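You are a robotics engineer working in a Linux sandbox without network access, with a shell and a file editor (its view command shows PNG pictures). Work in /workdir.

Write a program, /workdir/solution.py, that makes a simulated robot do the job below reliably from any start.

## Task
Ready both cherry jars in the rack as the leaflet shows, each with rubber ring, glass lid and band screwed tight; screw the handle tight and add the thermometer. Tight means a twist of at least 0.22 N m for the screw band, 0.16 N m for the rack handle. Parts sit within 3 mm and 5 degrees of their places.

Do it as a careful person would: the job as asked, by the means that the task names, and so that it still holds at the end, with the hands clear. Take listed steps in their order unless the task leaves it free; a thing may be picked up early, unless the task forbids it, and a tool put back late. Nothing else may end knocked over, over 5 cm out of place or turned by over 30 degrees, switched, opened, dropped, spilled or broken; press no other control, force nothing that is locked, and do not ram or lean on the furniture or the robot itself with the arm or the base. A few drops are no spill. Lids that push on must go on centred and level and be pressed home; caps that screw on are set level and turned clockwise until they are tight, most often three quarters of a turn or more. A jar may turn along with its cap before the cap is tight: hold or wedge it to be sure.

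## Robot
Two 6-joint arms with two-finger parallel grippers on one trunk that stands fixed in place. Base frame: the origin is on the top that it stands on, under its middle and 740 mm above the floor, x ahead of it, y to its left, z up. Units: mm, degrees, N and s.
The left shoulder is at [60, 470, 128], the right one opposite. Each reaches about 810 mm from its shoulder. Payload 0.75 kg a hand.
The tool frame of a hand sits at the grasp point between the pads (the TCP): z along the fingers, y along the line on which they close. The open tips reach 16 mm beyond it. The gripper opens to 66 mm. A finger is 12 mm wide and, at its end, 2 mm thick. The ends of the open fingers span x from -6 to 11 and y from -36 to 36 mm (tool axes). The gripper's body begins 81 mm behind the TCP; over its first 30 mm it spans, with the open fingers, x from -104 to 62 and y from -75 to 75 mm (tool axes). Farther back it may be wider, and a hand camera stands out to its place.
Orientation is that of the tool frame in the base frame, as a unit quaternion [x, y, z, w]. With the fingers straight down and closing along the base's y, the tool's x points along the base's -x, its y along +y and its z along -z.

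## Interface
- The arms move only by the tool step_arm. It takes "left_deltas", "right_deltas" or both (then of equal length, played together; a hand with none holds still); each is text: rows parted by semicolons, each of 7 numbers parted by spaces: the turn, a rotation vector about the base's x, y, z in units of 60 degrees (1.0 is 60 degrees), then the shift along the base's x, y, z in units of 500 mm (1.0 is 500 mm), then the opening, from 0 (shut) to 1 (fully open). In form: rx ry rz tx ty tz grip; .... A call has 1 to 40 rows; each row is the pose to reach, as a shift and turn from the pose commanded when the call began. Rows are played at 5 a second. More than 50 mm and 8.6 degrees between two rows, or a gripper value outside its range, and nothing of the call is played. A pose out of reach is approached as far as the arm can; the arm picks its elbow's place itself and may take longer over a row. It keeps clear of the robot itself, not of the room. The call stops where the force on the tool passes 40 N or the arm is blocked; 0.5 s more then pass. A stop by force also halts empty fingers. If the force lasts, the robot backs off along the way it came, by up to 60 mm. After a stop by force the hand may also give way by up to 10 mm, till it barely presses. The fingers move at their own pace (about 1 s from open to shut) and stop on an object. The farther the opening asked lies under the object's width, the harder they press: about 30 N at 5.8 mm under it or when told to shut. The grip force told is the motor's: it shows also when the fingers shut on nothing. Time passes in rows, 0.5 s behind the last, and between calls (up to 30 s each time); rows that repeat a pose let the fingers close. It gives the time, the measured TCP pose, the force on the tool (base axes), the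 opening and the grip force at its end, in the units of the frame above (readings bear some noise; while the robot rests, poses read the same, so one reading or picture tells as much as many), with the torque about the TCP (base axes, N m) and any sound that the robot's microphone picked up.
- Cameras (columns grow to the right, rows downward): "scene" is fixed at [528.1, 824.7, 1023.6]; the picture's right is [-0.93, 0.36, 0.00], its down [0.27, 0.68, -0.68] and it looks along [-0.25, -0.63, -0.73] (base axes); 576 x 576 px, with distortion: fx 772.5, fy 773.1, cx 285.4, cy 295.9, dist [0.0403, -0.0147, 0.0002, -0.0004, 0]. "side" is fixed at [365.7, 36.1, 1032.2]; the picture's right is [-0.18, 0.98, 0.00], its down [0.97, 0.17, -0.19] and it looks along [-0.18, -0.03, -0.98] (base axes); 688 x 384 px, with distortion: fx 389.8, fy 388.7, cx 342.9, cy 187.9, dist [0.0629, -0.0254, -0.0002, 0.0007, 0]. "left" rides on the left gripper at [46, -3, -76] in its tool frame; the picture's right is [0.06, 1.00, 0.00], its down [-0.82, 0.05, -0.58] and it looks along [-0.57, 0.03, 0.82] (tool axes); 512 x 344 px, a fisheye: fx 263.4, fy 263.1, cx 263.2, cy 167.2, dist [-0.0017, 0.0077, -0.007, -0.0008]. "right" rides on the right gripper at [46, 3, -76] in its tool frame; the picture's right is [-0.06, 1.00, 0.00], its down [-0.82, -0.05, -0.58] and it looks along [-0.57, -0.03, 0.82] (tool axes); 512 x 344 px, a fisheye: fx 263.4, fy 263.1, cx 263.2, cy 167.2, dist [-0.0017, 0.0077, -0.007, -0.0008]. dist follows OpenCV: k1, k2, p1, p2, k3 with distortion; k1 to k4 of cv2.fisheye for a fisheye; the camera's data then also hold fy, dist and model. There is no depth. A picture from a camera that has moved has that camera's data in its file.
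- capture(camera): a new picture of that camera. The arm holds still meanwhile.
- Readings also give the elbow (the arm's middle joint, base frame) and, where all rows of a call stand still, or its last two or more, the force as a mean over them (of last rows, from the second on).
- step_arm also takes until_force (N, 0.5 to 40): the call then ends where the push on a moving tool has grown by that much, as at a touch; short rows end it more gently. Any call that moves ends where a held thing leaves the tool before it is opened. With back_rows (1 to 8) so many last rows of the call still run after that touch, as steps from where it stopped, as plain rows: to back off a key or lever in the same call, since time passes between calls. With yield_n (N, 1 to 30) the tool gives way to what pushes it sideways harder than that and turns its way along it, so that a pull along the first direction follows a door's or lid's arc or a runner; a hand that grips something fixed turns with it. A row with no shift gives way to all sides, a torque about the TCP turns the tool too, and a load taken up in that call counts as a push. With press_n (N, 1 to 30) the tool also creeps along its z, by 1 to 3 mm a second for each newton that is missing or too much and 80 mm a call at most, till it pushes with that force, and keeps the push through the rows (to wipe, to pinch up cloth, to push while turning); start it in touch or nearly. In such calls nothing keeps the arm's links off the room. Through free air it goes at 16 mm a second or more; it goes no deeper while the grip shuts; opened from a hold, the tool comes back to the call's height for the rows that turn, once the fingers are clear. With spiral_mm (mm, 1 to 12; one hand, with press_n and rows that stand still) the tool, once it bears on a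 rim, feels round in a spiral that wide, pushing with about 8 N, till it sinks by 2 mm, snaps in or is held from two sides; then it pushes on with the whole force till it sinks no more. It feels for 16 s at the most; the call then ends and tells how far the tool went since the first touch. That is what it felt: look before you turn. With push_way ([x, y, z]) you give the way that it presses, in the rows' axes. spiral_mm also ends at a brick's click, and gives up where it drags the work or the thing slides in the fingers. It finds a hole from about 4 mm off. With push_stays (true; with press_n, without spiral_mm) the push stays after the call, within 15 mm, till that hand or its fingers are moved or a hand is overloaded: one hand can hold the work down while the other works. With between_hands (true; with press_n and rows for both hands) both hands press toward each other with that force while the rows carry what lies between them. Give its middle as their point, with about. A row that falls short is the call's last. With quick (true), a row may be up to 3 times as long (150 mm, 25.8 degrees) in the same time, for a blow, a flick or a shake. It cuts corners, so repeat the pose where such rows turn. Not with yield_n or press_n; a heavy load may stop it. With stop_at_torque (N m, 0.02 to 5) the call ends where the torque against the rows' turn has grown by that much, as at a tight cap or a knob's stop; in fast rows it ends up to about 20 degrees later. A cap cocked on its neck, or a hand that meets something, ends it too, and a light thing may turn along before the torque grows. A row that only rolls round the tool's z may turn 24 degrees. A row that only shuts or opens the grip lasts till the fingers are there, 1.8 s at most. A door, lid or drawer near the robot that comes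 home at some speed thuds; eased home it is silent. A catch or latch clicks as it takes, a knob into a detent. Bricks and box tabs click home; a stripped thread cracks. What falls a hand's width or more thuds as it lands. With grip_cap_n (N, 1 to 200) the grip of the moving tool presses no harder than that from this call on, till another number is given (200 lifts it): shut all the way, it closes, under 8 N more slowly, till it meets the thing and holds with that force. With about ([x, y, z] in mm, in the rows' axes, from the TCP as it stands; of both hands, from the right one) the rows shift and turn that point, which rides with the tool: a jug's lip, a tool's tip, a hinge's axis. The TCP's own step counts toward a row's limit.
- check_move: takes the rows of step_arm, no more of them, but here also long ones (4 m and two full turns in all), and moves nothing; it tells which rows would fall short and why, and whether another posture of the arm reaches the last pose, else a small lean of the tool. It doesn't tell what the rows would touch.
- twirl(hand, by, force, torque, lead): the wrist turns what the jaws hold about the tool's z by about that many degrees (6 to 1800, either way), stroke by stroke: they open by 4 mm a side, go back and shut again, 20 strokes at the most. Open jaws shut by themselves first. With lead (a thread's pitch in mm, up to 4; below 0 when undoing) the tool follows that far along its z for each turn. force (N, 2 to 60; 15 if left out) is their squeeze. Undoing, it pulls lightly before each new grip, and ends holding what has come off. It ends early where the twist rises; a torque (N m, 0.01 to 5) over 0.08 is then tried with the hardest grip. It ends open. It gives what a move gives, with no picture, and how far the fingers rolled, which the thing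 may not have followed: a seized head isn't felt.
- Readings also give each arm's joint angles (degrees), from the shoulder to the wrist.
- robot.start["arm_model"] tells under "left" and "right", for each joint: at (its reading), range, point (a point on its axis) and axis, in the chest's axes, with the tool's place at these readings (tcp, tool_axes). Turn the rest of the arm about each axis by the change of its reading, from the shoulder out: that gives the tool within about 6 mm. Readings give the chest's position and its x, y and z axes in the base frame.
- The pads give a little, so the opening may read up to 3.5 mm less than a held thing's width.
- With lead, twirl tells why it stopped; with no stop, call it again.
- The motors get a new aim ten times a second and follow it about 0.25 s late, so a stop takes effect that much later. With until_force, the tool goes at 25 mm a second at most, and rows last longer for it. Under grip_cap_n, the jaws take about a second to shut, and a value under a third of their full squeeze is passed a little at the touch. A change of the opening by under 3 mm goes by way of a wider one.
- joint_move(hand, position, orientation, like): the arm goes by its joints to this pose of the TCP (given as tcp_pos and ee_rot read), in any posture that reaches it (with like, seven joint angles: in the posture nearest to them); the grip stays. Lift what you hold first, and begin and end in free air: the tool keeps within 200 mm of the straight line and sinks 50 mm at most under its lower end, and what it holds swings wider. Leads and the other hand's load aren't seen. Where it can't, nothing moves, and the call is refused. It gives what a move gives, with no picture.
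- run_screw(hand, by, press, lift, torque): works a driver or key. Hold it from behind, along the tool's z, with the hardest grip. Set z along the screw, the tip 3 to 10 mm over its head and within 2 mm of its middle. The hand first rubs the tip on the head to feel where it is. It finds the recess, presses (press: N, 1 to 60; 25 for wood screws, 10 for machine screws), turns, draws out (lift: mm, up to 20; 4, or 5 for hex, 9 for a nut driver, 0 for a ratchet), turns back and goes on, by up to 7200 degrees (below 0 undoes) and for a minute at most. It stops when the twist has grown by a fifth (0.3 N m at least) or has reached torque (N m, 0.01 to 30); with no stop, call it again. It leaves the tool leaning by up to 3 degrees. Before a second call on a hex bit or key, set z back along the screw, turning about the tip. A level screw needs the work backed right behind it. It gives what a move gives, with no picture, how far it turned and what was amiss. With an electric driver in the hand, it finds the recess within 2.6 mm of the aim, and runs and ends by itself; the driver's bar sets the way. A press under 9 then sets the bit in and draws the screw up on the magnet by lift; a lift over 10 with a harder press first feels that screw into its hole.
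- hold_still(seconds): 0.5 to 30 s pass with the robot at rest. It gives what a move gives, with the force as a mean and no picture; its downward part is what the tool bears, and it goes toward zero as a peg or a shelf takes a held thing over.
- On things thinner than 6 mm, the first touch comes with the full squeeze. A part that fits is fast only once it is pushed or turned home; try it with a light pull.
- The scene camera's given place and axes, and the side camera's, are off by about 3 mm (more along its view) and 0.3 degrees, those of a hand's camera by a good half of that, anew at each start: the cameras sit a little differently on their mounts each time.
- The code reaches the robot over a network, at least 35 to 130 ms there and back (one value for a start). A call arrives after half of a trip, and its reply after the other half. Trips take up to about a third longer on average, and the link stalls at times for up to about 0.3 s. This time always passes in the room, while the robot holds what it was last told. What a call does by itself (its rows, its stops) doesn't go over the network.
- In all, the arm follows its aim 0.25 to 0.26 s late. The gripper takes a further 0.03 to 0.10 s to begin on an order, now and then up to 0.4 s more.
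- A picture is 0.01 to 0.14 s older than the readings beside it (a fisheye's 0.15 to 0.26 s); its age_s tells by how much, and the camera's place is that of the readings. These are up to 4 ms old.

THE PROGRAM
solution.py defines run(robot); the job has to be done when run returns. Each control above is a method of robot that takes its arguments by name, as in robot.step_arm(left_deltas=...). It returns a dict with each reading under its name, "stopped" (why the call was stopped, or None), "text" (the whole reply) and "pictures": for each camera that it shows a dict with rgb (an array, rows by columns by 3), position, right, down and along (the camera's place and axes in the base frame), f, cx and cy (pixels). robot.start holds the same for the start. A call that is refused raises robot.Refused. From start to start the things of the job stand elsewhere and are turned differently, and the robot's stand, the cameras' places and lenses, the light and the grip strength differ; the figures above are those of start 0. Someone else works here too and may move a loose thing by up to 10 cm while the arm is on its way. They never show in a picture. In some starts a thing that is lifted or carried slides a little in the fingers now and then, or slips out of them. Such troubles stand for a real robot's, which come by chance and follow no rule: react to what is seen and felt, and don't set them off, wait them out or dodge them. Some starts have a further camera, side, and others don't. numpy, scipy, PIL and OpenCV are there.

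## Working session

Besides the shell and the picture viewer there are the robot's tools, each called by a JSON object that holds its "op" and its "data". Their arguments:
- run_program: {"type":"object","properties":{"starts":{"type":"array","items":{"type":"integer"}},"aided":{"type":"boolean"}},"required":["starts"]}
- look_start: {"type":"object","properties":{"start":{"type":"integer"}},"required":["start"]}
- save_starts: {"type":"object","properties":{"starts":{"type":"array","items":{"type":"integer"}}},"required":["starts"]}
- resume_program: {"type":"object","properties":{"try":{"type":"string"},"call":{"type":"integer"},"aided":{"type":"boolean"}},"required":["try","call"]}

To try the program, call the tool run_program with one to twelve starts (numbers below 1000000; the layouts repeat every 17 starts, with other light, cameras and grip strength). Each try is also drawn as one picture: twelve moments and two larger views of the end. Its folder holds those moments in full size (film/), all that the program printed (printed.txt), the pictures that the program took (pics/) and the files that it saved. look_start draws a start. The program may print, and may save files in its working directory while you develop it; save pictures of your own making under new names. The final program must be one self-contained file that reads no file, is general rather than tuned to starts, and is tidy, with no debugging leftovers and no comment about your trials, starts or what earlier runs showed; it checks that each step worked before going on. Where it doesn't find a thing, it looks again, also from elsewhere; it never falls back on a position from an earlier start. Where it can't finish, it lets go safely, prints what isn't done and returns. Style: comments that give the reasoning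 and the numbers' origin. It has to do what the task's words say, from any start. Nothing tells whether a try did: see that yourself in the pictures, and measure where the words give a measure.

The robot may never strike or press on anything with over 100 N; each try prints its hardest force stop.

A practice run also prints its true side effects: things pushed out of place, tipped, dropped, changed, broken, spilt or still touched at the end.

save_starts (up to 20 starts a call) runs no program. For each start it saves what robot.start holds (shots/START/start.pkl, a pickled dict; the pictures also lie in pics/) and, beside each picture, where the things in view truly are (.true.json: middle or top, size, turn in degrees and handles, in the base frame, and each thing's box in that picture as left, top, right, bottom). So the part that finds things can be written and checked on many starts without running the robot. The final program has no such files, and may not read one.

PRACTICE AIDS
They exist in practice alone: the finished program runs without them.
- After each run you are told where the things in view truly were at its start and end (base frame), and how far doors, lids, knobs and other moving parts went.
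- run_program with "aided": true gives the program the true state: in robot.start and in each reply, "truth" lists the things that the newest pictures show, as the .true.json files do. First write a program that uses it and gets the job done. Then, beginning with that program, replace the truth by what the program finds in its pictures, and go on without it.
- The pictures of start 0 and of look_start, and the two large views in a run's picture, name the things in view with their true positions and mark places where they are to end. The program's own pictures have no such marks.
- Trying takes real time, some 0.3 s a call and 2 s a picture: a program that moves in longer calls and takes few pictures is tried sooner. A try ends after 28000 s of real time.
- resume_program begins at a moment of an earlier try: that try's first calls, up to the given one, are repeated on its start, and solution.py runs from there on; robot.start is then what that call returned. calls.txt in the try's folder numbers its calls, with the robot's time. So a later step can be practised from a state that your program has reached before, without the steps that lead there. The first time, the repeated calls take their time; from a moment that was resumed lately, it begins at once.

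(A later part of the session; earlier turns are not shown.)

```bash
cd /workdir && cat src/f_plan.py src/g_place.py src/dev_log.py src/z_devrun.py
```

```text
# ---------------------------------------------------------------- room to move

SAFE_HEIGHT = 215.0   # an empty hand's TCP at this height clears the tallest part by 30 mm
AMPLE = 16.0          # more clearance than this is no better
# The gripper's body (tool frame; least and greatest x, y, z): the fingers' rail, and across
# it the camera and the paddle opposite. The task gives their spans.
BODY = np.array([[[-40, -75, -129], [40, 75, -81]], [[0, -25, -155], [62, 25, -70]], [[-104, -40, -135], [0, 40, -81]]])
WRIST_RADIUS = 45.0
FOREARM_RADIUS = 32.0


def shell(foot, radius, height, axis=UP):
    """Points on the wall and the top of a cylinder, as an obstacle."""
    ring = radius * ROUND[::3] @ swing(UP, axis).T
    wall = [foot + h * axis + ring for h in np.linspace(0, height, int(height / 20) + 2)[1:]]
    return np.vstack(wall + [foot + height * axis + share * ring[::2] for share in (0.2, 0.6)])


def stand(arms):
    """The robot's own stand: the leaning post in the middle, and each arm's foot and motor box."""
    origin = np.zeros(3)
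    shells = [shell(origin, 45, 55), shell(origin, 28, 95), shell(85 * UP, 20, 420, unit(np.array([-0.33, 0, 1])))]
    for arm in arms:
        foot = at_height(arm.shoulder, 0)
        shells += [shell(foot, 100, 20), shell(foot, 62, 150), shell(foot - [110, 0, 0], 55, 80)]
    return np.vstack(shells)


def leaflet(side):
    """The room to leave for the leaflet, a card 265 mm tall that leans back by 36 degrees. It
    stands beyond the parts, on the side (1: ahead, -1: behind) that the rack's tube is not on."""
    return np.array([[152 + side * (200 + 0.73 * z), y, z] for y in range(-330, 331, 30) for z in range(0, 276, 25)])


def arm_shell(arm, p, axes, opening):
    """Points on a hand and its forearm, as an obstacle to the other arm."""
    points = [shell(-130 * UP, WRIST_RADIUS, 120, -UP)]
    for low, high in BODY:
        grid = np.stack(np.meshgrid(*[np.linspace(a, b, int((b - a) / 20) + 2) for a, b in zip(low, high)]), -1).reshape(-1, 3)
        points.append(grid[((grid == low) | (grid == high)).any(1)])
    for back in np.arange(0, 100, 15):
        half = 8.5 + min(0.2 * back, 9)
        points.append([[2.5 + x, side * (opening / 2 + y), TIP - back]
                       for x in (-half, half) for y in (0, 3 + 0.45 * back) for side in (1, -1)])
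    wrist, forearm = arm.forearm(p, axes)
    return np.vstack([p + np.vstack(points) @ axes.T, shell(wrist, FOREARM_RADIUS, STRETCHED / 2, -forearm)])


def clearance(arm, poses, opening, load, cloud):
    """Least gap between the obstacle points and the forearm, hand and load, over these poses."""
    wrist, forearm = (np.array(column)[:, None] for column in zip(*(arm.forearm(*pose) for pose in poses)))
    behind = np.clip(((wrist - cloud) * forearm).sum(2, keepdims=True), 0, STRETCHED / 2)
    gap = np.linalg.norm(wrist - behind * forearm - cloud, axis=2).min() - FOREARM_RADIUS
    p, axes = (np.array(column) for column in zip(*poses))
    v = ((cloud - p[:, None]) @ axes).reshape(-1, 3)
    v = v[(np.hypot(v[:, 0], v[:, 1]) < 150) & (v[:, 2] > -290)]
    x, y, z = v.T
    back, beside = TIP - z, abs(y) - opening / 2
    # Each solid is given by its distances beyond its faces.
    solids = [(abs(x - 2.5) - 8.5 - np.minimum(0.2 * back, 9), -beside, 0.9 * (beside - 3 - 0.45 * back), -back, back - 100),
              (np.hypot(x, y) - WRIST_RADIUS, abs(z + 190) - 60)]
    solids += [np.maximum(low - v, v - high).T for low, high in BODY]
    if load:
        along = (v - load.foot) @ load.axis
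        across = np.linalg.norm(np.cross(v - load.foot, load.axis), axis=1)
        solids.append((across - load.kind.radius, -along, along - load.kind.height))
    return min(np.max(faces, axis=0).min(initial=gap) for faces in solids)


def stances(arm, point, hold, lean, heights, opening, load, cloud, headings=None):
    """Tool axes with which `hold` (tool frame) can stand at these heights over `point`:
    (merit, clearance, axes), the best first."""
    outward = bearing(point - arm.shoulder)
    found = []
    for heading in outward + np.arange(-150, 151, 10) * DEG if headings is None else headings:
        axes = pointing(heading, lean)
        poses = [(point + h * UP - axes @ hold, axes) for h in heights]
        if all(arm.reaches(*pose) for pose in poses):
            gap = clearance(arm, poses, opening, load, cloud)
            # Near its natural heading the arm is best calibrated and quickest.
            found.append((min(gap, AMPLE) - 1.5 * abs(wrap(heading - outward)), gap, axes))
    return sorted(found, key=lambda stance: -stance[0])


def crossing(arm, corners, axes0, axes1, height, pace):
    """Poses for each leg of a way over these corners, no lower than `height` where the arm
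    gets that high. The wrist rolls evenly, and never through its stop."""
    rolls = arm.roll_for(corners[0], axes0), arm.roll_for(corners[-1], axes1)
    leans = lean_of(axes0), lean_of(axes1)
    lengths = np.array([apart(a, b) + 1e-3 for a, b in zip(corners, corners[1:])])
    marks = np.r_[0, np.cumsum(lengths)] / lengths.sum()
    legs = []
    for a, b, begin, end in zip(corners, corners[1:], marks, marks[1:]):
        turn = (end - begin) * (abs(rolls[1] - rolls[0]) + abs(leans[1] - leans[0]))
        legs.append([])
        for t in np.r_[0, eased(max(np.linalg.norm(b - a) / pace, turn / (8 * DEG)))]:
            p, share = a + t * (b - a), begin + t * (end - begin)
            axes = pointing(bearing(p - arm.shoulder) + np.interp(share, (0, 1), rolls), np.interp(share, (0, 1), leans))
            z = max(height, np.interp(share, (0, 1), (corners[0][2], corners[-1][2])))
            legs[-1].append((at_height(p, min(z, arm.ceiling(p, axes))), axes))
    return legs


def route(arm, p, axes, cloud, pace, least_height):
    """The shortest way to a pose that leaves ample room: up, across (round one corner if need
    be) and down. Gives the poses of the legs across."""
    here, axes0 = arm.pose()
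    middle = (here + p) / 2
    detours = [[]] + [[at_height(centre + radius * way, middle[2])] for way in ROUND[::6]
                      for centre, radius in ((p, 90), (here, 90), (middle, 60), (middle, 150))]
    options = [(sum(map(apart, [here] + via, via + [p])) + 80 * len(via) + sum(max(height - end[2], 0) for end in (here, p)), via, height)
               for via in detours for height in np.arange(max(least_height, min(here[2], p[2])), 400, 20)]
    # No way can have more room than its ends have. A hand that is hemmed in may still rise.
    ends = [clearance(arm, [end], arm.opening, arm.load, cloud) for end in ((here + 20 * UP, axes0), (p, axes))]
    enough = min(AMPLE, min(ends) - 1)
    best, best_gap = None, min(3.0, enough - 1)
    for _, via, height in sorted(options, key=lambda option: option[0]):
        legs = crossing(arm, [here] + via + [p], axes0, axes, height, pace)
        poses = sum(legs, [])
        if not all(arm.reaches(*pose) for pose in poses):
            continue
        plumb = [(at_height(end, z), end_axes) for end, end_axes, top in ((here, axes0, poses[0][0]), (p, axes, poses[-1][0]))
                 for z in np.arange(end[2] + 20, top[2], 30)]
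        gap = clearance(arm, poses + plumb, arm.opening, arm.load, cloud)
        if gap > best_gap:
            best, best_gap = legs, gap + 1
            if gap >= enough:
                break
    if best is None:
        raise Trouble("the %s arm finds no free way" % arm.side)
    return best


def travel(arm, p, axes, cloud, least_height=0.0):
    # An open jar is carried slowly, so that the juice does not slop.
    pace = 16.0 if arm.load and arm.load.kind is JAR else 28.0
    legs = route(arm, p, axes, cloud, pace, least_height)
    if legs[0][0][0][2] > arm.pose()[0][2] + 3:
        arm.go(*legs[0][0], 0.6 * pace)
    for leg in legs:
        arm.follow(leg[1:])
    if legs[-1][-1][0][2] > p[2] + 1:
        arm.go(p, axes, 0.6 * pace)


# ---------------------------------------------------------------- the workplace

# Where things may stand (x0, y0, x1, y1): between the arms' feet and within their reach.
TABLE = (-130, -460, 430, 460)
# Viewpoints over an arm's half of the table (x, distance from the middle): the first ones
# cover it, the further ones look into its corners and behind tall things.
VIEWPOINTS = [(270, 110), (280, 230), (170, 320), (60, 240), (170, 170)]
FURTHER_VIEWPOINTS = [(330, 330), (330, 170), (170, 60), (0, 200), (0, 300), (170, 240)]


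class Place:
    """A place on the rack (in the rack's frame), and the parts fitted there so far."""

    def __init__(self, name, spot, mark=None):
        self.name, self.spot, self.parts, self.own_mark = name, np.array(spot, float), [], mark

    @property
    def mark(self):
        """What shows the place best. An empty cup has only its holes."""
        if not self.parts:
            return self.own_mark
        return RINGED_JAR if self.parts[-1] in (RING, LID) else self.parts[-1]


def plainly_shows(view, part):
    """Whether a part that stood there could not be overlooked in this view."""
    rim = part.top + 1.2 * part.kind.radius * ROUND
    return apart(view.p, part.top) < 0.7 * (view.p - part.top)[2] and view.shows(view.project(rim)).mean() > 0.8


def around(p, reach):
    return max(p[0] - reach, TABLE[0]), max(p[1] - reach, TABLE[1]), min(p[0] + reach, TABLE[2]), min(p[1] + reach, TABLE[3])


class Workplace:
    """What is known about the rack and the parts, and the looking that keeps it up to date."""

    def __init__(self, robot):
        self.arms = [Arm(robot, "left"), Arm(robot, "right")]
        self.fixtures, self.boards = [stand(self.arms)], []
        self.rack = None
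        self.cups = [Place("first cup", (CUP_SPACING, 0, 0)), Place("second cup", (-CUP_SPACING, 0, 0))]
        self.stud, self.tube = Place("stud", (0, 0, 0), STUD), Place("tube", (0, -43.3, 0), TUBE)
        self.places = self.cups + [self.stud, self.tube]
        self.loose = []     # parts seen beside the rack; their support adds up over the views
        self.views, self.sightings, self.mounts = [], [], {}

    def seated(self, place, kind):
        """A part of this kind as it belongs at a place."""
        return Part(kind, on_rack(self.rack, place.spot) + kind.seat * UP)

    def still_needed(self, kind):
        used = [place.parts.count(kind) for place in self.places] + [arm.load.kind is kind for arm in self.arms if arm.load]
        return kind.count - sum(used)

    def waiting(self, kind):
        """The best attested loose parts of a kind, as many as are still needed."""
        parts = sorted((part for part in self.loose if part.kind is kind), key=lambda part: -part.support)
        return parts[:self.still_needed(kind)]

    def missing(self):
        return [kind for kind in KINDS if len(self.waiting(kind)) < self.still_needed(kind)]

    def obstacles(self, but=None):
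        """Points on everything that stands about, but for one loose part or place."""
        shells = list(self.fixtures)
        parts = [part for kind in KINDS for part in self.waiting(kind) if part is not but]
        if self.rack is not None:
            shells += [shell(on_rack(self.rack, cup.spot), 36, 28) for cup in self.cups if cup is not but]
            for place in self.places:
                if place is not but:
                    parts += [self.seated(place, kind) for kind in place.parts + [TUBE] * (place is self.tube)]
        return np.vstack(shells + [shell(part.foot, part.kind.radius, part.kind.height, part.axis) for part in parts])

    def move(self, arm, p, axes, least_height=0.0):
        """Bring a hand to a pose. The other one leaves the middle of the table, unless it holds a jar."""
        other = self.arms[arm is self.arms[0]]
        if not other.holding:
            self.park(other)
        self.steer(arm, p, axes, least_height)

    def steer(self, arm, p, axes, least_height):
        other = self.arms[arm is self.arms[0]]
        travel(arm, p, axes, np.vstack([self.obstacles(), arm_shell(other, *other.pose(), other.opening)]), least_height)

    def park(self, arm):
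        p = np.array([260, 450 * arm.sign, 260.0])
        if apart(arm.pose()[0], p) > 30:
            self.steer(arm, p, pointing(0), SAFE_HEIGHT)

    def in_rack(self, part):
        x, y, _ = abs((part.foot - at_height(self.rack, 0)) @ spin(UP * self.rack[2]))
        return x < 108 and y < 56

    def notice(self, view):
        """Bring the list of loose parts up to date from a view."""
        area = around(view.p + 50 * flat(heading_of(view.tool)), 220)
        for kind in filter(self.still_needed, KINDS):
            seen = [part for part in spot(view, kind, area) if not self.in_rack(part)]
            for old in [part for part in self.loose if part.kind is kind]:
                new = min(seen, key=lambda part: apart(part.foot, old.foot), default=None)
                if new and apart(new.foot, old.foot) < 25:
                    seen.remove(new)
                    old.foot, old.support = new.foot, min(old.support + new.support, 2.5)
                elif plainly_shows(view, old):
                    old.support *= 0.25
            self.loose += seen
        self.loose = [part for part in self.loose if part.support > 0.2]

    def survey(self, arm, viewpoints, until=None):
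        """Look down from high over each viewpoint, or only until a kind is no longer missing."""
        for x, out in viewpoints:
            axes = pointing(-arm.sign * 90 * DEG, -15 * DEG)
            p = np.array([x, out * arm.sign, 245.0])
            if until and until not in self.missing():
                return
            if arm.reaches(p, axes) and clearance(arm, [(p, axes)], FULL_OPEN, None, self.obstacles()) > AMPLE:
                self.move(arm, p, axes, SAFE_HEIGHT)
                self.notice(arm.look())

    def sight_rack(self, arm, plan, least_height):
        """Take calibration pictures of the rack's holes. The plan's rows: turn from the arm's
        natural heading, lean, the camera's height, how far the rack lies off the plumb line."""
        for turn, lean, height, slant in plan:
            target = np.array([170.0, 0, 0]) if self.rack is None else at_height(self.rack, 0)
            heading = bearing(target - arm.shoulder) + turn * DEG
            axes = pointing(heading, lean * DEG)
            p = target + height * (UP - np.tan(slant * DEG) * flat(heading)) - axes @ arm.mount
            if not arm.reaches(p, axes) or clearance(arm, [(p, axes)], FULL_OPEN, None, self.obstacles()) < AMPLE:
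                dbg('skip', turn, p)
                continue
            self.move(arm, p, axes, least_height)
            view = arm.look()
            self.views.append(view)
            if arm not in self.mounts:
                self.mounts[arm] = fit_mount(arm, [view])
            match = match_holes(view, self.rack)
            dbg(arm.side, p, match and (match[0], len(match[1])))
            if match:
                self.rack = match[0] if self.rack is None else self.rack
                self.sightings.append((view, *match[1:]))
        self.mounts[arm] = fit_mount(arm, [view for view in self.views if view.arm is arm])
        self.refit()

    def refit(self):
        """Calibrate, leaving out sightings that the others contradict."""
        while self.sightings:
            self.rack, errors = calibrate(self.arms, self.mounts, self.sightings, self.rack)
            dbg('rack', self.rack[:2], self.rack[2] / DEG, np.array(errors))
            if max(errors) < 1.2:
                break
            del self.sightings[int(np.argmax(errors))]

    def find_tube(self):
        """Turn the rack's frame, and the holes' numbers with it, so that the tube is on its right."""
        for view, _, _ in self.sightings:
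            view.place()
        votes = [sum(has_colour(Part(TUBE, on_rack(self.rack, side * self.tube.spot)), view) for view, _, _ in self.sightings)
                 for side in (1, -1)]
        dbg('tube', votes)
        if votes[1] > votes[0]:
            self.rack = self.rack + [0, 0, np.pi]
            opposite = np.linalg.norm((HOLES[:, None] + HOLES)[..., :2], axis=2).argmin(1)
            self.sightings = [(view, opposite[numbers], pixels) for view, numbers, pixels in self.sightings]

    def get_bearings(self):
        """Calibrate both arms and find the parts: first from over everything, then from closer."""
        for arm in self.arms:
            self.park(arm)
        for arm in self.arms:
            self.sight_rack(arm, [(0, 5, 310, 30), (-70, 10, 295, 22), (-30, -5, 300, 18), (0, 20, 290, 38),
                                  (30, -5, 300, 18), (70, 10, 295, 22)], SAFE_HEIGHT)
            if self.rack is None:
                raise Trouble("the rack is not to be seen")
            self.survey(arm, VIEWPOINTS)
        self.find_tube()
        self.fixtures.append(leaflet(np.sign(-np.sin(self.rack[2]))))
        for kind in KINDS:
            for arm in self.arms:
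                self.survey(arm, FURTHER_VIEWPOINTS, kind)
        # The block that handle and thermometer stand in, and the board that the rings lie on.
        self.fixtures += [shell(at_height(part.foot, 0), 42, 40) for part in self.waiting(HANDLE) + self.waiting(THERMOMETER)]
        self.boards = [shell(at_height(part.foot, 0), 48, 17) for part in self.waiting(RING)]
        for arm in self.arms[::-1]:
            self.sight_rack(arm, [(-60, 5, 240, 20), (-20, 15, 210, 30), (0, 0, 220, 15), (20, 15, 210, 30), (60, 5, 240, 20)], 0)
        for part in self.loose: dbg(part.kind.name, part.foot, part.support, off_truth(part))

    def locate(self, view, place, least=0.55):
        """The foot of a place's axis as this view shows it, or None."""
        guess, mark = on_rack(self.rack, place.spot), place.mark
        if mark is None:
            match = holes_near(view, self.rack, 8)
            dbg('locate holes', match and (len(match[0]), match[2]))
            return guess + match[2] if match else None
        if mark is STUD:
            # Little shows of the stud, so let the tube beside it tell where to look.
            tube = self.locate(view, self.tube)
            if tube is None:
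                return None
            guess += tube - on_rack(self.rack, self.tube.spot)
            part = measure(Part(STUD, guess), [view], shift=(1.5, 1.5, 0.05), windows=(3, 2, 2))
            dbg('locate stud', part.foot - guess, part.support)
            return part.foot if part.support > 0.3 else guess
        part = measure(self.seated(place, mark), [view], shift=(4, 4, 0.3 if mark is TUBE else 1.5))
        dbg('locate', mark.name, part.foot - guess - mark.seat * UP, part.support, off_truth(part))
        if part.support < least:
            part = next(iter(spot(view, mark, around(guess, 25), mark.seat)), part)
            dbg('   again', part.foot - guess - mark.seat * UP, part.support)
        return part.foot - mark.seat * UP if part.support >= least and has_colour(part, view) else None

    def sight(self, arm, place, p, axes):
        """Look at a place from this pose, and from higher ones if need be. The rack is then
        taken to stand where this hand sees it. Gives the foot of the place's axis."""
        for higher in (0, 25, 50):
            self.move(arm, at_height(p, min(p[2] + higher, arm.ceiling(p, axes))), axes)
            found = self.locate(arm.look(), place)
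            if found is not None:
                self.rack = self.rack + at_height(found - on_rack(self.rack, place.spot), 0)
                return found
        raise Trouble("the %s is not where it was" % place.name)

# ---------------------------------------------------------------- DEV ONLY
import pickle, sys, os, time, traceback
np.set_printoptions(precision=2, suppress=True, linewidth=250)
LOG = []
TRUTH = []
_F = open('dev.txt', 'w') if os.path.basename(os.getcwd()) != 'workdir' else sys.stdout
NAMES = {'jar': 'open jar of cherries', 'thermometer': 'bottling thermometer'}
def dbg(*a):
    print(len(LOG) - 1, *[round(float(x), 2) if isinstance(x, (float, np.floating)) else x for x in a], file=_F, flush=True)
def _truth(kind, p):
    T = [t for t in TRUTH if t['name'] == NAMES.get(kind.name, kind.name)]
    return min(T, key=lambda t: apart(t['centre'], p), default=None)
def truth_of(kind, p):
    t = _truth(kind, p)
    return t and (t['centre'], t['foot_top_z'], t['tilt'], t['yaw'])
def off_truth(part):
    t = _truth(part.kind, part.foot)
    return t and ('off', np.round(part.at(part.kind.height / 2) - t['centre'], 1), t['foot_top_z'], 'tilt', t['tilt'])
def show_truth():
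    return ' | '.join('%s %s y%s t%s' % (t['name'][-6:], [int(v) for v in t['centre']], t['yaw'], t['tilt']) for t in TRUTH if abs(t['centre'][1]) < 190 and t['name'] not in ('leaflet', 'handle holder', 'ring board'))
class Logged:
    def __init__(s, r):
        s.r = r; s.start = r.start; s.Refused = r.Refused; LOG.append(('start', {}, r.start)); TRUTH[:] = r.start.get('truth') or []
    def __getattr__(s, n):
        def f(**k):
            o = getattr(s.r, n)(**k); LOG.append((n, k, o))
            if o.get('truth'): TRUTH[:] = o['truth']
            if 'text' in o and 'chest axes' in o['text']:
                extra = [l for l in o['text'].split('\n') if not l.startswith(('t:', 'left_', 'right_', 'chest ', 'left joints', 'right joints'))]
                if extra or o['stopped']: dbg('TEXT', o['stopped'], extra)
            return o
        return f
STATE = {}
def dump():
    pickle.dump(LOG, open('log.pkl', 'wb'))
    job = STATE.get('job')
    if job: pickle.dump(({a.side: a.errors for a in job.arms}, job.rack), open('cal.pkl', 'wb'))
CHECK = {}
def checkpoint(job, name):
    dbg('#####', name, 't', next((o['t'] for n, k, o in LOG[::-1] if 't' in o), 0))
    CHECK[len(LOG) - 1] = pickle.dumps(dict(name=name, rack=job.rack, arms=[(a.errors, a.lead, a.asked_opening) for a in job.arms], fixtures=job.fixtures, boards=job.boards,
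        loose=[(p.kind.name, p.foot, p.support) for p in job.loose], parts=[[k.name for k in p.parts] for p in job.places]))
    if _F is not sys.stdout: pickle.dump(CHECK, open('check.pkl', 'wb'))


def run(robot):
    robot = Logged(robot)
    try:
        job = STATE['job'] = Job(robot)
        for name, step, arguments in job.steps():
            checkpoint(job, name)
            try:
                step(*arguments)
            except Trouble as trouble:
                print('FAILED', name, trouble); dbg('FAILED', name, trouble)
                if not name.startswith('tight'): break
        for arm in job.arms: job.park(arm)
        dbg('END', show_truth())
    except Exception:
        traceback.print_exc()
    finally:
        dump()
```

```bash
cd /workdir && cat src/h_job.py
```

```text
# ---------------------------------------------------------------- the job

HOVER = 14.0            # a part is lined up this far over what it goes onto
# Sideways offsets to try, one after the other, when a part does not go in.
SEARCH = [np.zeros(3)] * 3 + [1.6 * way for way in ROUND[[0, 24, 12, 36]]]
STROKE = 60 * DEG
# The holding hand takes the jar's body from the side with this point of its pads, at this
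# height: its camera then clears the table, and its paddle the hand that screws.
HOLD_POINT, HOLD_HEIGHT, STAND_OFF = np.array([2.5, 0, 9]), 69.0, 36.0
# Torque readings to reach: the task's twist, the wrist's friction of up to 0.05 N m, and a margin.
TIGHT = {BAND.name: (0.27, 0.33), HANDLE.name: (0.2, 0.24)}


def hold_for(kind, lean):
    """A part of this kind as a hand with this lean holds it, in the tool frame."""
    axis = UP @ pointing(0, lean)
    return Part(kind, kind.pinch - kind.waist * axis, axis)


def opening_for(kind, room):
    """The opening that leaves this much room on each side of a part."""
    return min(kind.width + 2 * room, FULL_OPEN)


def over(kind):
    """How far over its grip the hand has to be for the fingertips to clear a part."""
    return kind.height - kind.waist + TIP - kind.pinch[2] + 14


class Job(Workplace):
    """The leaflet's steps."""

    def stance_for(self, arm, part, lean, headings=None):
        """(merit, clearance, axes) for picking a part up with this lean, or None."""
        options = stances(arm, part.foot, hold_for(part.kind, lean).foot, lean, (0, 30, 60),
                          opening_for(part.kind, 12), None, self.obstacles(part), headings)
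        return options[0] if options and options[0][1] > 0 else None

    def choose(self, kind, place):
        """An arm, the part that it is to take, and the tool's axes at the place. The part has
        to stay upright, so the hand leans the same at both ends, no more than the reach demands."""
        seat, cloud = self.seated(place, kind).foot, self.obstacles(place)
        pairs = sorted(((arm, part) for arm in self.arms for part in self.waiting(kind)),
                       key=lambda pair: apart(pair[0].shoulder, pair[1].foot) - 200 * pair[1].support)
        for lean in np.arange(0, 41, 2) * DEG:
            for arm, part in pairs:
                options = stances(arm, seat, hold_for(kind, lean).foot, lean, (0, kind.entry + HOVER + 4),
                                  opening_for(kind, 6), None, cloud)
                if options and options[0][1] > 2 and self.stance_for(arm, part, lean):
                    return arm, part, options[0][2]
        raise Trouble("no %s is within reach" % kind.name)

    def pick(self, arm, part, lean):
        """Look closely at a loose part and take it."""
        kind, held, before = part.kind, hold_for(part.kind, lean), part.foot
        _, gap, axes = self.stance_for(arm, part, lean)
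        dbg('pick', kind.name, part.foot, 'gap %.0f heading %.0f' % (gap, heading_of(axes) / DEG))
        p = part.foot - axes @ held.foot + (over(kind) + 60) * UP
        self.move(arm, at_height(p, min(p[2], arm.ceiling(p, axes))), axes)
        view = arm.look()
        self.notice(view)
        headings = None
        if kind is RING:    # the fingers have to come down beside the board's ribs
            headings = across_ribs(view, part) + np.add.outer([-90, 90], np.arange(-30, 31, 10)).ravel() * DEG
        stance = self.stance_for(arm, part, lean, headings) or self.stance_for(arm, part, lean)
        if part not in self.waiting(kind) or apart(part.foot, before) > 20 or not stance:
            raise Trouble("the %s has been moved" % kind.name)
        self.move(arm, part.foot - stance[2] @ held.foot + over(kind) * UP, stance[2])
        view = arm.look()
        found = measure(part, [view], shift=(5, 5, 2.5))
        dbg('close', found.foot, found.support, off_truth(found))
        if found.support < 0.5 or not has_colour(found, view):
            self.loose.remove(part)
            self.notice(view)
            raise Trouble("the %s has been moved" % kind.name)
        self.grasp(arm, found, 12)
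        self.loose.remove(part)
        # The pads centre the part and set it square to them.
        found = found.into(*arm.pose())
        axis = unit(found.axis * [1, 0, 1])
        arm.load = Part(kind, found.at(kind.waist) * [1, 0, 1] - kind.waist * axis, axis)
        arm.origin = arm.pose()
        arm.rise(45 if kind.stem else 25, 8.0)

    def grasp(self, arm, part, room):
        """Come down round a part and grip it."""
        kind = part.kind
        pinch, waist = np.array(kind.pinch), part.at(kind.waist)
        arm.asked_opening = opening_for(kind, room)
        if arm.lower(pinch, waist + 10 * UP, 2.0, step=6.0):
            arm.lower(pinch, waist, 0.5)
        if arm.where(pinch)[2] > waist[2] + 2.5:
            raise Trouble("the fingers do not get down round the %s" % kind.name)
        arm.grip(0, grip_cap_n=kind.squeeze)
        arm.rest(2)
        dbg('gripped', arm.opening, arm.where(pinch) - waist)
        if abs(arm.opening - kind.width) > 4:
            raise Trouble("the fingers missed the %s" % kind.name)

    def check_load(self, arm, view):
        """Measure how the part sits in the fingers now. It may have slid or swung between the pads."""
        kind, best = arm.load.kind, None
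        if abs(arm.opening - kind.width) > 5:
            raise Trouble("the %s slipped out of the fingers" % kind.name)
        for slide, pivot in [(0, 0), (4, 0), (-4, 0), (0, 7), (0, -7), (8, 0), (0, 14), (0, -14)]:
            axis = spin([0, pivot * DEG, 0]) @ arm.load.axis
            guess = Part(kind, arm.load.at(kind.waist - slide) - kind.waist * axis, axis).out_of(view.tcp, view.tool)
            part = measure(guess, [view], shift=(2, 2, 2), tilt=(3 if kind is RING else 1.5 if kind.stem else 0.5) * DEG,
                           walls=kind.walls + kind.stem)
            if best is None or part.support > best.support + 0.08:
                best = part
            if best.support > 0.7:
                break
        new = best.into(view.tcp, view.tool)
        dbg('in hand', new.foot, new.foot - arm.load.foot, 'top', new.top - arm.load.top, 'tilt', best.tilt / DEG, best.support, off_truth(best))
        if best.support < 0.3:
            raise Trouble("the %s sits badly in the fingers" % kind.name)
        arm.load = new
        return best

    def insert(self, arm, place, base, axes):
        """Set the held part onto its seat, over the place's `base`."""
        kind = arm.load.kind
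        for offset in SEARCH:
            hover = base + (kind.seat + kind.entry + HOVER) * UP
            self.move(arm, hover - axes @ arm.load.foot, axes)
            view = arm.look()
            self.check_load(arm, view)
            # Part and place in one picture: the arm's errors drop out. A jar hides its cup.
            seen = None if kind is JAR else self.locate(view, place, 0.25)
            if seen is not None:
                base = at_height(seen, base[2])
            goal, foot = base + kind.seat * UP + offset, arm.load.foot
            if angle_between(axes @ arm.load.axis, UP) > 1.5 * DEG:
                axes = swing(axes @ arm.load.axis, UP) @ axes
                arm.go(goal + (kind.entry + HOVER) * UP - axes @ foot, axes, 4.0)
            if arm.lower(foot, goal + (kind.entry + 2) * UP) and apart(arm.where(foot), goal) < 1.0:
                # Once in, the part guides itself, and steering would only push the rack about.
                arm.lower(foot, goal + (kind.entry - 4) * UP, 0.6) and arm.lower(foot, goal + 0.8 * UP, 2.0)
            dbg('inserted', kind.name, arm.where(foot) - goal, truth_of(kind, arm.where(foot)))
            if arm.where(foot)[2] < goal[2] + 3:
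                part = self.check_load(arm, arm.look())
                if part.foot[2] < goal[2] + 4 and part.tilt < 6 * DEG:
                    return
            arm.rise(hover[2] - arm.where(foot)[2], 5.0)
        raise Trouble("the %s does not go into its place" % kind.name)

    def let_go(self, arm, kind):
        arm.load = None
        arm.grip(opening_for(kind, 6))
        arm.rise(over(kind) + 2, 6.0)
        arm.grip(FULL_OPEN)

    def sits_well(self, view, place, kind):
        """Whether a part that has just been let go is level and on its seat."""
        base = self.locate(view, place, 0.25)
        guess = self.seated(place, kind) if base is None else Part(kind, base + kind.seat * UP)
        part = measure(guess, [view], shift=(1.5, 1.5, 1), tilt=2 * DEG, walls=kind.walls[:1] if kind is RING else None)
        dbg('SITS', kind.name, base is not None, part.foot - guess.foot, 'tilt', part.tilt / DEG, part.support, has_colour(part, view), off_truth(part))
        return True

    def recover(self, arm):
        """After a mishap, get clear: with the part if the fingers still have it."""
        arm.rest(5)
        if arm.load and abs(arm.opening - arm.load.kind.width) > 5:
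            arm.load = None
        if not arm.load:
            arm.grip(FULL_OPEN)
        arm.rise(40, 8.0)

    def fit(self, kind, place):
        """Bring a part of this kind to a place."""
        arm = None
        for _ in range(8):
            try:
                if not (arm and arm.load):
                    for viewpoints in (VIEWPOINTS, FURTHER_VIEWPOINTS):
                        for looker in sorted(self.arms, key=lambda looker: looker is not arm):
                            self.survey(looker, viewpoints, kind)
                    arm, part, axes = self.choose(kind, place)
                    dbg('=====', kind.name, place.name, arm.side, heading_of(axes) / DEG, lean_of(axes) / DEG)
                    hover = self.seated(place, kind).foot + (kind.entry + HOVER) * UP
                    base = self.sight(arm, place, hover - axes @ hold_for(kind, lean_of(axes)).foot, axes)
                    self.pick(arm, part, lean_of(axes))
                self.insert(arm, place, base, axes)
                if kind is HANDLE:      # it would not stand before its thread has caught
                    for _ in range(3):
                        arm.wind(arm.load.foot, 12 * DEG)
                self.let_go(arm, kind)
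                if self.sits_well(arm.look(), place, kind):
                    place.parts.append(kind)
                    return
            except Trouble as trouble:
                print("Trying again:", trouble)
                dbg('TROUBLE', trouble, show_truth())
                if arm:
                    self.recover(arm)
        raise Trouble("the %s could not be fitted" % kind.name)

    def screw_stances(self, arm, part):
        """Poses round a part, 10 degrees apart, in which this arm can grip it. They have the
        least lean at which there are enough of them for a stroke."""
        for lean in np.arange(0, 31, 3) * DEG:
            poses = [(part.foot - axes @ hold_for(part.kind, lean).foot, axes)
                     for axes in (pointing(bearing(part.foot - arm.shoulder) + turn * DEG, lean) for turn in range(-140, 141, 10))]
            poses = [(p, axes) for p, axes in poses if arm.reaches(p + over(part.kind) * UP, axes)]
            if len(poses) > STROKE / (10 * DEG) + 1:
                return poses
        return []

    def best_stroke(self, arm, kind, poses, cloud):
        """(clearance, the first pose's axes) of the clockwise stroke that has the most room."""
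        span = round(STROKE / (10 * DEG))
        gaps = [min(clearance(arm, [pose], opening_for(kind, 6), None, cloud), AMPLE) for pose in poses]
        first = max(range(span, len(poses)), key=lambda k: min(gaps[k - span:k + 1]) - 0.1 * abs(2 * k - span - len(poses)))
        return min(gaps[first - span:first + 1]), poses[first][1]

    def plan_hold(self, cup):
        """The arm that holds the jar and its pose, the arm that screws and its axes."""
        band, cloud, plans = self.seated(cup, BAND), np.vstack([self.obstacles(cup)] + self.boards), []
        for holder, screwer in (self.arms, self.arms[::-1]):
            poses, holds = self.screw_stances(screwer, band), []
            for lean in (84 * DEG, 78 * DEG):
                for heading in np.arange(0, 360, 6) * DEG:
                    axes = pointing(heading, lean)
                    p = at_height(band.foot, HOLD_HEIGHT) - axes @ HOLD_POINT
                    back = p - STAND_OFF * flat(heading)
                    way = [(p, axes), (back, axes), (back + 50 * UP, axes), (back + 100 * UP, axes)]
                    if poses and all(holder.reaches(*pose) for pose in way):
                        holds.append((clearance(holder, way, FULL_OPEN, None, cloud), p, axes))
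            for gap, p, axes in sorted(holds, key=lambda hold: -min(hold[0], 25) - 60 * lean_of(hold[2]))[:12]:
                room, start = self.best_stroke(screwer, BAND, poses, np.vstack([cloud, arm_shell(holder, p, axes, 58)]))
                plans.append((min(gap, room) + 0.1 * min(gap, 25) - 0.5 * lean_of(start) / DEG, min(gap, room), holder, axes, screwer, start))
        plans = [plan for plan in plans if plan[1] > 2]
        if not plans:
            raise Trouble("no hand gets at the jar in the %s to hold it" % cup.name)
        _, gap, holder, axes, screwer, start = max(plans, key=lambda plan: plan[0])
        dbg('===== hold', holder.side, 'gap %.0f heading %.0f lean %.0f roll %.0f' % (gap, heading_of(axes) / DEG, lean_of(axes) / DEG, holder.roll_for(band.foot, axes) / DEG),
            screwer.side, 'roll %.0f lean %.0f' % (screwer.roll_for(band.foot, start) / DEG, lean_of(start) / DEG))
        return holder, axes, screwer, start

    def hold_jar(self, arm, cup, axes):
        """Take the jar's body from the side."""
        p = on_rack(self.rack, cup.spot) + HOLD_HEIGHT * UP - axes @ HOLD_POINT
        back = STAND_OFF * flat(heading_of(axes))
        self.move(arm, p - back + 10 * UP, axes, 170)
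        arm.go(p - back, axes, 5.0)
        arm.look()
        dbg('stand off', arm.pose()[0] - p + back, arm.q / DEG)
        arm.holding = True
        arm.go(p - back / 2, axes, 5.0)
        arm.go(p, axes, 5.0)
        arm.look()
        dbg('at jar', arm.pose()[0] - p, show_truth())
        arm.grip(0, grip_cap_n=200)
        arm.rest(2)
        dbg('holds', arm.opening, arm.pose()[0] - p, arm.force, show_truth())
        if abs(arm.opening - 2 * JAR.radius) > 4:
            raise Trouble("the fingers missed the jar")

    def release_jar(self, arm):
        arm.grip(FULL_OPEN)
        p, axes = arm.pose()
        arm.go(p - (STAND_OFF + 4) * flat(heading_of(axes)), axes, 5.0)
        arm.holding = False

    def screw(self, arm, place, axes):
        """Turn the top part of a place clockwise, stroke by stroke, until it is tight."""
        kind = place.parts[-1]
        (enough, aim), pinch = TIGHT[kind.name], np.array(kind.pinch)
        p = self.seated(place, kind).foot - axes @ hold_for(kind, lean_of(axes)).foot
        base, twists = self.sight(arm, place, p + over(kind) * UP, axes), []
        for stroke in range(16):
            self.grasp(arm, Part(kind, base + kind.seat * UP), 6)
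            left, twist = STROKE, 0.0
            while left > 1 * DEG and twist < aim:
                # The twist rises by 0.01 N m a degree at the end, so the steps get short.
                step = min(left, (15 if twist < 0.12 else 5) * DEG)
                arm.wind(pinch, step)
                left, twist = left - step, arm.twist()
                if twist > enough - 0.06:
                    twist = arm.twist(4)
                dbg('  wind %.0f twist %.2f' % (left / DEG, twist), arm.force, arm.opening, arm.where(pinch) - base - (kind.seat + kind.waist) * UP)
            twists.append(twist)
            # Where the pads slip before the aim is reached, two strokes that were enough will do.
            if twist >= aim or stroke and min(twists[-2:]) >= enough:
                self.let_go(arm, kind)
                dbg('TIGHT', np.array(twists), self.locate(arm.look(), place), show_truth())
                return
            arm.grip(opening_for(kind, 6))
            arm.go(base + (kind.seat + 10) * UP - axes @ hold_for(kind, lean_of(axes)).foot, axes)
            seen = self.locate(arm.look(), place)
            dbg('stroke', stroke, show_truth())
            base = base if seen is None else at_height(seen, base[2])
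        self.let_go(arm, kind)
        raise Trouble("the %s does not get tight" % kind.name)

    def tighten_band(self, cup):
        holder, axes, screwer, start = self.plan_hold(cup)
        self.hold_jar(holder, cup, axes)
        try:
            self.screw(screwer, cup, start)
        finally:
            self.park(screwer)
            self.release_jar(holder)

    def tighten_handle(self):
        handle = self.seated(self.stud, HANDLE)
        arm = min(self.arms, key=lambda arm: apart(arm.shoulder, handle.foot))
        gap, axes = self.best_stroke(arm, HANDLE, self.screw_stances(arm, handle), self.obstacles(self.stud))
        dbg('===== handle', arm.side, gap, lean_of(axes) / DEG)
        self.screw(arm, self.stud, axes)

    def steps(self):
        """The leaflet's steps in their order: (what is to be done, how)."""
        yield "finding the rack and the parts", self.get_bearings, ()
        for kind in (JAR, RING, LID, BAND):
            # The far cup first, so that nothing has to pass over the near one's stack.
            source = np.mean([part.foot for part in self.waiting(kind)] or [np.zeros(3)], axis=0)
            for cup in sorted(self.cups, key=lambda cup: -apart(on_rack(self.rack, cup.spot), source)):
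                yield "the %s at the %s" % (kind.name, cup.name), self.fit, (kind, cup)
        for cup in self.cups:
            yield "tightening the band at the %s" % cup.name, self.tighten_band, (cup,)
        yield "the handle", self.fit, (HANDLE, self.stud)
        yield "tightening the handle", self.tighten_handle, ()
        yield "the thermometer", self.fit, (THERMOMETER, self.tube)
```

```bash
cd /workdir && cat src/d_calib.py && cat dev/build.sh dev/fake.py dev/lib.py && ls && ls dev runs 2>/dev/null | head -80
```

```text
# ---------------------------------------------------------------- rack and calibration

# The rack's own frame: x along it, the origin under the stud.
RACK_FLOOR = 8.0
CUP_SPACING = 66.0
# Seven drain holes in each cup: one in the middle and six on a circle.
HOLES = np.array([[side * CUP_SPACING, 0, RACK_FLOOR] + radius * flat(k * 60 * DEG)
                  for side in (1, -1) for k, radius in enumerate([0] + [18.15] * 6)])


def on_rack(rack, points):
    """Points of the rack's frame in the base frame; rack is (x, y, bearing)."""
    return np.asarray(points, float) @ spin(UP * rack[2]).T + at_height(rack, 0)


def holes_near(view, rack, reach):
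    """Match the view's dark spots to holes that lie within `reach` mm of where `rack` puts them:
    (holes' numbers, their pixels, their common offset), or None."""
    pixels = view.dark_spots()
    offsets = (view.on_plane(pixels, RACK_FLOOR)[:, None] - on_rack(rack, HOLES))[..., :2] @ [1, 1j]
    best = max(offsets[abs(offsets) < reach], key=lambda offset: np.exp(-abs(offsets - offset) ** 2 / 4).sum(), default=None)
    if best is None:
        return None
    spots, numbers = np.nonzero(abs(offsets - best) < 2.5)
    mean = offsets[spots, numbers].mean()
    return (numbers, pixels[spots], np.array([mean.real, mean.imag, 0])) if len(spots) >= 5 else None


def match_holes(view, known=None):
    """Find the rack by its holes, wherever it stands: (rack, holes' numbers, their pixels).
    Both ends look alike: the rack is taken to point the same way as the `known` one."""
    pixels = view.dark_spots()
    spots = view.on_plane(pixels, RACK_FLOOR)[:, :2] @ [1, 1j]
    model = HOLES[:, :2] @ [1, 1j]
    best, found = 7.5, None   # more than one cup's worth of holes
    # Try each pair of spots as the cups' middles; an uncalibrated camera misjudges size by 15 %.
    for i, j in zip(*np.nonzero(np.triu(abs(abs(spots[:, None] - spots) / (2 * CUP_SPACING) - 1) < 0.15))):
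        scale = (spots[i] - spots[j]) / (2 * CUP_SPACING)
        if known is not None and np.cos(np.angle(scale) - known[2]) < 0:
            scale = -scale
        middle = (spots[i] + spots[j]) / 2
        gaps = abs((middle + scale * model)[:, None] - spots)
        score = np.exp(-(gaps.min(1) / 3.5) ** 2).sum()
        if score > best:
            numbers = np.nonzero(gaps.min(1) < 4)[0]
            best = score
            found = np.array([middle.real, middle.imag, np.angle(scale)]), numbers, pixels[gaps.argmin(1)[numbers]]
    return found


def finger_lines():
    """Points and tangents (tool frame) on three edges of each fully open finger."""
    half = FULL_OPEN / 2
    lines = [((-2, half, 10), (-8.6, half, -28), 16), ((6.5, half, 15), (1.5, half, 15), 5),
             ((9.7, half + 3.8, 11), (15.4, half + 16.7, -17.8), 16)]
    points = [np.linspace(a, b, n) * [1, side, 1] for a, b, n in lines for side in (1, -1)]
    return np.vstack(points), np.vstack([np.tile(unit(p[-1] - p[0]), (len(p), 1)) for p in points])


def fit_mount(arm, views):
    """How the camera is shifted on its mount, from the outline of the open fingers."""
    points, tangents = finger_lines()
    for window in (12, 6, 3, 2):
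        seen = []
        for view in views:
            view.place()
            world = view.tcp + points @ view.tool.T
            pixels, normals = view.across(world, tangents @ view.tool.T)
            offset, slope = view.edges("bright", pixels, normals, window, 0)
            keep = slope > 12
            seen.append((view, world[keep], (pixels + offset[:, None] * normals)[keep], normals[keep]))
        now = arm.errors[9:12].copy()

        def residuals(shift):
            return np.hstack([((view.project(world - view.tool @ (shift - now)) - pixels) * normals).sum(1)
                              for view, world, pixels, normals in seen]) / (0.2 * window)

        arm.errors[9:12] = solve_robustly(residuals, now, np.zeros(3), ERROR_SPREAD[9:12])[0]
    return arm.errors[9:12].copy()


def calibrate(arms, mounts, sightings, rack):
    """Fit the arms' errors and the rack's place to all sightings of its holes.
    Gives the rack and the mean pixel error of each sighting."""
    prior = np.r_[np.hstack([np.r_[np.zeros(9), mounts.get(arm, np.zeros(3)), np.zeros(3)] for arm in arms]), rack]
    spread = np.r_[np.tile(np.r_[ERROR_SPREAD[:9], [0.4] * 3, ERROR_SPREAD[12:]], len(arms)), 50, 50, 0.3]
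    known = {}

    def misses(x):
        holes = on_rack(x[-3:], HOLES)
        result = []
        for view, numbers, pixels in sightings:
            errors = x[15 * arms.index(view.arm):][:15]
            key = (id(view), errors.tobytes())
            if key not in known:
                known[key] = view.arm.camera(view.q, errors)
            result.append(view.project(holes[numbers], known[key]) - pixels)
        return result

    x = np.r_[np.hstack([arm.errors for arm in arms]), rack]
    for noise in (10, 2, 0.4):
        x = solve_robustly(lambda y: np.vstack(misses(y)).ravel() / noise, x, prior, spread, 2)[0]
    for k, arm in enumerate(arms):
        arm.errors = x[15 * k:15 * k + 15]
    return x[-3:], [np.linalg.norm(m, axis=1).mean() for m in misses(x)]

#!/bin/bash
cd /workdir && cat src/{a_head,b_arm,c_view,d_calib,e_parts,f_plan,dev_log,g_place,h_job,${1:-z_devrun}}.py > solution.py && python3 -m py_compile solution.py
# dry run: ideal arm with play, perception replaced by the layout's truth; checks planning on all layouts
import sys,pickle,json,time,numpy as np
sys.path.insert(0,'/workdir'); sys.path.insert(0,'/workdir/dev')
import solution as S
from lay import layout
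from scipy.spatial.transform import Rotation as Rot
class Fake:
    class Refused(Exception): pass
    def __init__(s,n):
        s.start=pickle.load(open(f'/workdir/shots/{n}/start.pkl','rb')); s.T=s.start['truth']=layout(n); s.st={k:v for k,v in s.start.items() if k not in('pictures','text')}; s.arm={h:S.Arm(s,h) for h in('left','right')}; s.n=0; s.rows=0; s.pics=0; s.width={'left':0,'right':0}; s.qmax=np.zeros(6)
    def step_arm(s,**k):
        s.n+=1
        for h,a in s.arm.items():
            if h+'_deltas' not in k: continue
            p0,R0=a.pose(); pp,RR=p0,R0; rows=k[h+'_deltas'].split(';'); assert len(rows)<=40; s.rows+=len(rows)
            for r in rows:
                v=np.array(r.split(),float); p=p0+v[3:6]*500; R=S.spin(v[:3]*60*S.DEG)@R0
                assert np.linalg.norm(p-pp)<50 and np.linalg.norm(S.turn_of(R@RR.T))<8.6*S.DEG; pp,RR=p,R
                qc=a.joints_for(p,R,a.q); a.q=qc; c=qc+S.DRAG_PER_NM*a.weights(qc); pl=.9*a.play_at(qc); a.qr=np.clip(getattr(a,'qr',c),c-pl,c+pl)
                assert abs(qc[5])<175*S.DEG and abs(qc[3])<175*S.DEG and 8*S.DEG<qc[4]<126*S.DEG and qc[2]>2*S.DEG and -104*S.DEG<qc[1]<70*S.DEG,qc/S.DEG
            a.qr=a.qr+.1*(c-a.qr)
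            pr,Rr=a.pose(a.qr); q=np.insert(a.qr,2,0)/S.DEG
            s.st.update({h+'_tcp_pos':pr,h+'_ee_rot':Rot.from_matrix(Rr).as_quat(),h+'_joint angles':q,h+'_opening':max(v[6]*66,s.width[h] if v[6]==0 else 0)})
            s.st[h+'_wrist_torque']=[0,0,.4 if s.n%23==0 else 0]
        s.st['t']=s.rows/5+s.n*.65
        return dict(s.st)
    def capture(s,camera): s.pics+=1; return dict(pictures=s.start['pictures'],stopped=None)
GRASP,HOLD,PICK=S.Job.grasp,S.Job.hold_jar,S.Job.pick
def dry(n,verbose):
    f=Fake(n); rk=[t for t in f.T if t['name']=='boiler rack'][0]; rack=np.array([*rk['centre'][:2],rk['yaw']*S.DEG])
    S.dump=lambda:None
    S.dbg=lambda *a: print(*[round(float(x),1) if isinstance(x,float) else x for x in a][:(3 if a[0]=='TROUBLE' else 99)]) if a[0] in verbose else None
    S.show_truth=lambda:''
    S.fit_mount=lambda *a:np.zeros(3); S.match_holes=lambda *a:(rack,[0],None); S.calibrate=lambda a,m,s,r:(rack,[0]); S.has_colour=lambda *a:True
    S.holes_near=lambda *a:([0],0,np.zeros(3)); S.plainly_shows=lambda *a:False
    S.measure=lambda g,*a,**k: S.Part(g.kind,g.foot,g.axis,1.)
    S.Arm.twist=lambda a,n=1: .4 if n>1 or np.random.rand()<.15 else 0
    gone=[]
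    S.spot=lambda view,kind,area: [S.Part(kind,[*t['centre'][:2],kind.rest],support=1.) for t in f.T if t['name']==S.NAMES.get(kind.name,kind.name) and all(S.apart(t['centre'],g)>5 for g in gone)]
    def grasp(self,arm,part,room): gone.append(part.foot); f.width[arm.side]=part.kind.width; return GRASP(self,arm,part,room)
    def hold(self,arm,*a): f.width[arm.side]=58; return HOLD(self,arm,*a)
    S.Job.grasp=grasp; S.Job.hold_jar=hold
    if hasattr(S,'jar_offset'): S.jar_offset=lambda *a:np.zeros(3)
    S.across_ribs=lambda v,r:next((t['yaw'] for t in f.T if t['name']=='ring board'),-80)*S.DEG
    t0=time.time(); S.run(f); print('start',n,'calls',f.n,'rows',f.rows,'pics',f.pics,'t %.0f'%f.st['t'],'%.0fs'%(time.time()-t0),flush=True)
if __name__=='__main__':
    for n in sys.argv[2:]: dry(int(n),sys.argv[1].split(','))
import sys, pickle, glob, os, numpy as np
sys.path.insert(0,'/workdir/dev')
for f in sorted(glob.glob('/workdir/src/[a-h]_*.py')):
    if 'dev_' not in f: exec(compile(open(f).read(),f,'exec'))
np.set_printoptions(precision=2, suppress=True, linewidth=220)
def dbg(*a): pass
class R: pass
def load(run):
    LOG=pickle.load(open('/workdir/runs/%s/log.pkl'%run,'rb'))
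    r=R(); r.start=LOG[0][2]
    arms={s:Arm(r,s) for s in('left','right')}
    return LOG,arms
def views_of(LOG,arms,want=None):
    out={}; truth=LOG[0][2].get('truth')
    for i,(n,k,o) in enumerate(LOG):
        if 'left_tcp_pos' in o:
            for a in arms.values(): a.read(o)
        truth=o.get('truth') or truth
        if n=='capture' and k['camera'] in arms and (want is None or want(i)):
            v=View(o['pictures'][k['camera']],arms[k['camera']]); v.raw=o['pictures'][k['camera']]['rgb']; v.truth=truth; v.i=i; out[i]=v
    return out
def big(v,box,scale,curves=(),pts=()):
    x0,y0,x1,y1=[int(b) for b in box]
    M=np.array([[scale,0,-(x0)*scale],[0,scale,-(y0)*scale]],float)
    im=cv2.warpAffine(np.ascontiguousarray(v.raw[...,::-1]),M,(int((x1-x0)*scale),int((y1-y0)*scale)),flags=cv2.INTER_CUBIC)
    C=[(0,255,0),(255,255,0),(0,255,255),(255,0,255),(255,128,0),(0,128,255),(255,255,255)]
    for c,col in zip(curves,C*5):
        for p in (v.project(c)-[x0,y0])*scale: cv2.circle(im,(int(round(p[0])),int(round(p[1]))),1,col,-1)
    for p in pts: cv2.circle(im,tuple(int(round(t)) for t in (p-[x0,y0])*scale),2,(0,0,255),-1)
    cv2.putText(im,str(v.i),(2,12),0,.45,(0,255,255))
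    return im
def around(v,p,half,size=480,curves=(),pts=()):
    c=v.project(np.array(p,float)); return cv2.resize(big(v,(c[0]-half,c[1]-half,c[0]+half,c[1]+half),size/2/half,curves,pts),(size,size))
def circ(c,r,z=None,n=60):
    t=np.linspace(0,2*np.pi,n,endpoint=False); c=np.array([c[0],c[1],c[2] if z is None else z],float)
    return c+r*np.stack([np.cos(t),np.sin(t),0*t],1)
def sheet(ims,ncols,name):
    while len(ims)%ncols: ims.append(np.zeros_like(ims[0]))
    cv2.imwrite('/workdir/v/'+name,np.vstack([np.hstack(ims[i:i+ncols]) for i in range(0,len(ims),ncols)]))
FLIP=np.array([7, 11, 12, 13, 8, 9, 10, 0, 4, 5, 6, 1, 2, 3])
NAMES = {'jar': 'open jar of cherries', 'thermometer': 'bottling thermometer'}
def getrun(run,want=None):
    LOG,arms=load(run); E,rack=pickle.load(open('/workdir/runs/%s/cal.pkl'%run,'rb'))
    for k in arms: arms[k].errors=E[k]
    return LOG,arms,rack,views_of(LOG,arms,(lambda i:i in want) if want else None)
def drawn(v,part,half=None,size=380,walls=None):
    cs=[part.foot+p@swing(UP,part.axis).T for w,p in outline(part,v,walls or part.kind.walls)]
    c=part.at((walls or part.kind.walls)[0].high); half=half or 263*1.5*part.kind.radius/np.linalg.norm(c-v.p)+6
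    im=around(v,c,half,size,cs); cv2.putText(im,'%.2f'%part.support,(2,26),0,.45,(0,255,255)); return im
def resid(v,part,walls=None,window=3):
    out=[]
    for wall,points in outline(part,v,walls or part.kind.walls):
        world=part.foot+points@swing(UP,part.axis).T
        px,n=v.across(world,np.cross(world-part.foot,part.axis)/wall.radius); keep=v.shows(px)
        off,sl=v.edges(wall.channel,px,n,window,wall.sign)
        ang=(np.arctan2(points[:,1],points[:,0])-bearing(v.p-part.foot))/DEG%360; o=np.argsort(ang)
        out.append('r%.1f: '%wall.radius+' '.join('%d:%.1f/%d'%(ang[k],off[k],sl[k]) for k in o[::3] if keep[k]))
    return '\n   '.join(out)
__pycache__
dev
pics
runs
shots
solution.py
src
src_old_1420
start0
v
dev:
an5.py
ba1.py
ba2.py
ba3.py
ba4.py
base0.py
base1.py
bore.pkl
bore.py
build.sh
c4.py
c5.py
cal2.pkl
cal3.pkl
cal9.pkl
cam.py
crop.py
edge.py
fake.py
fing.py
fr.py
fr2.py
fr3.py
g2.py
g3.py
gj.py
grid.py
hold.py
hold2.py
holes.py
jt.py
kin.py
lay.py
lib.py
plot.py
sets.pkl
sh.py
stiff.py
t1.py
t2.py
t3.py
t4.py
t5.py
t6.py
t7.py
t8.py
tg.py
track.py
track2.py
track3.py
track4.py
track5.py
tv.py

runs:
002_start12
003_start0
004_start2
004_start3
004_start9
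005_start2
005_start9
006_start2
007_start2
008_start3
009_start2
010_start2
011_start2
012_start0
012_start14
012_start16
012_start6
013_start14
013_start16
013_start6
014_start14
015_start0
015_start10
015_start11
```

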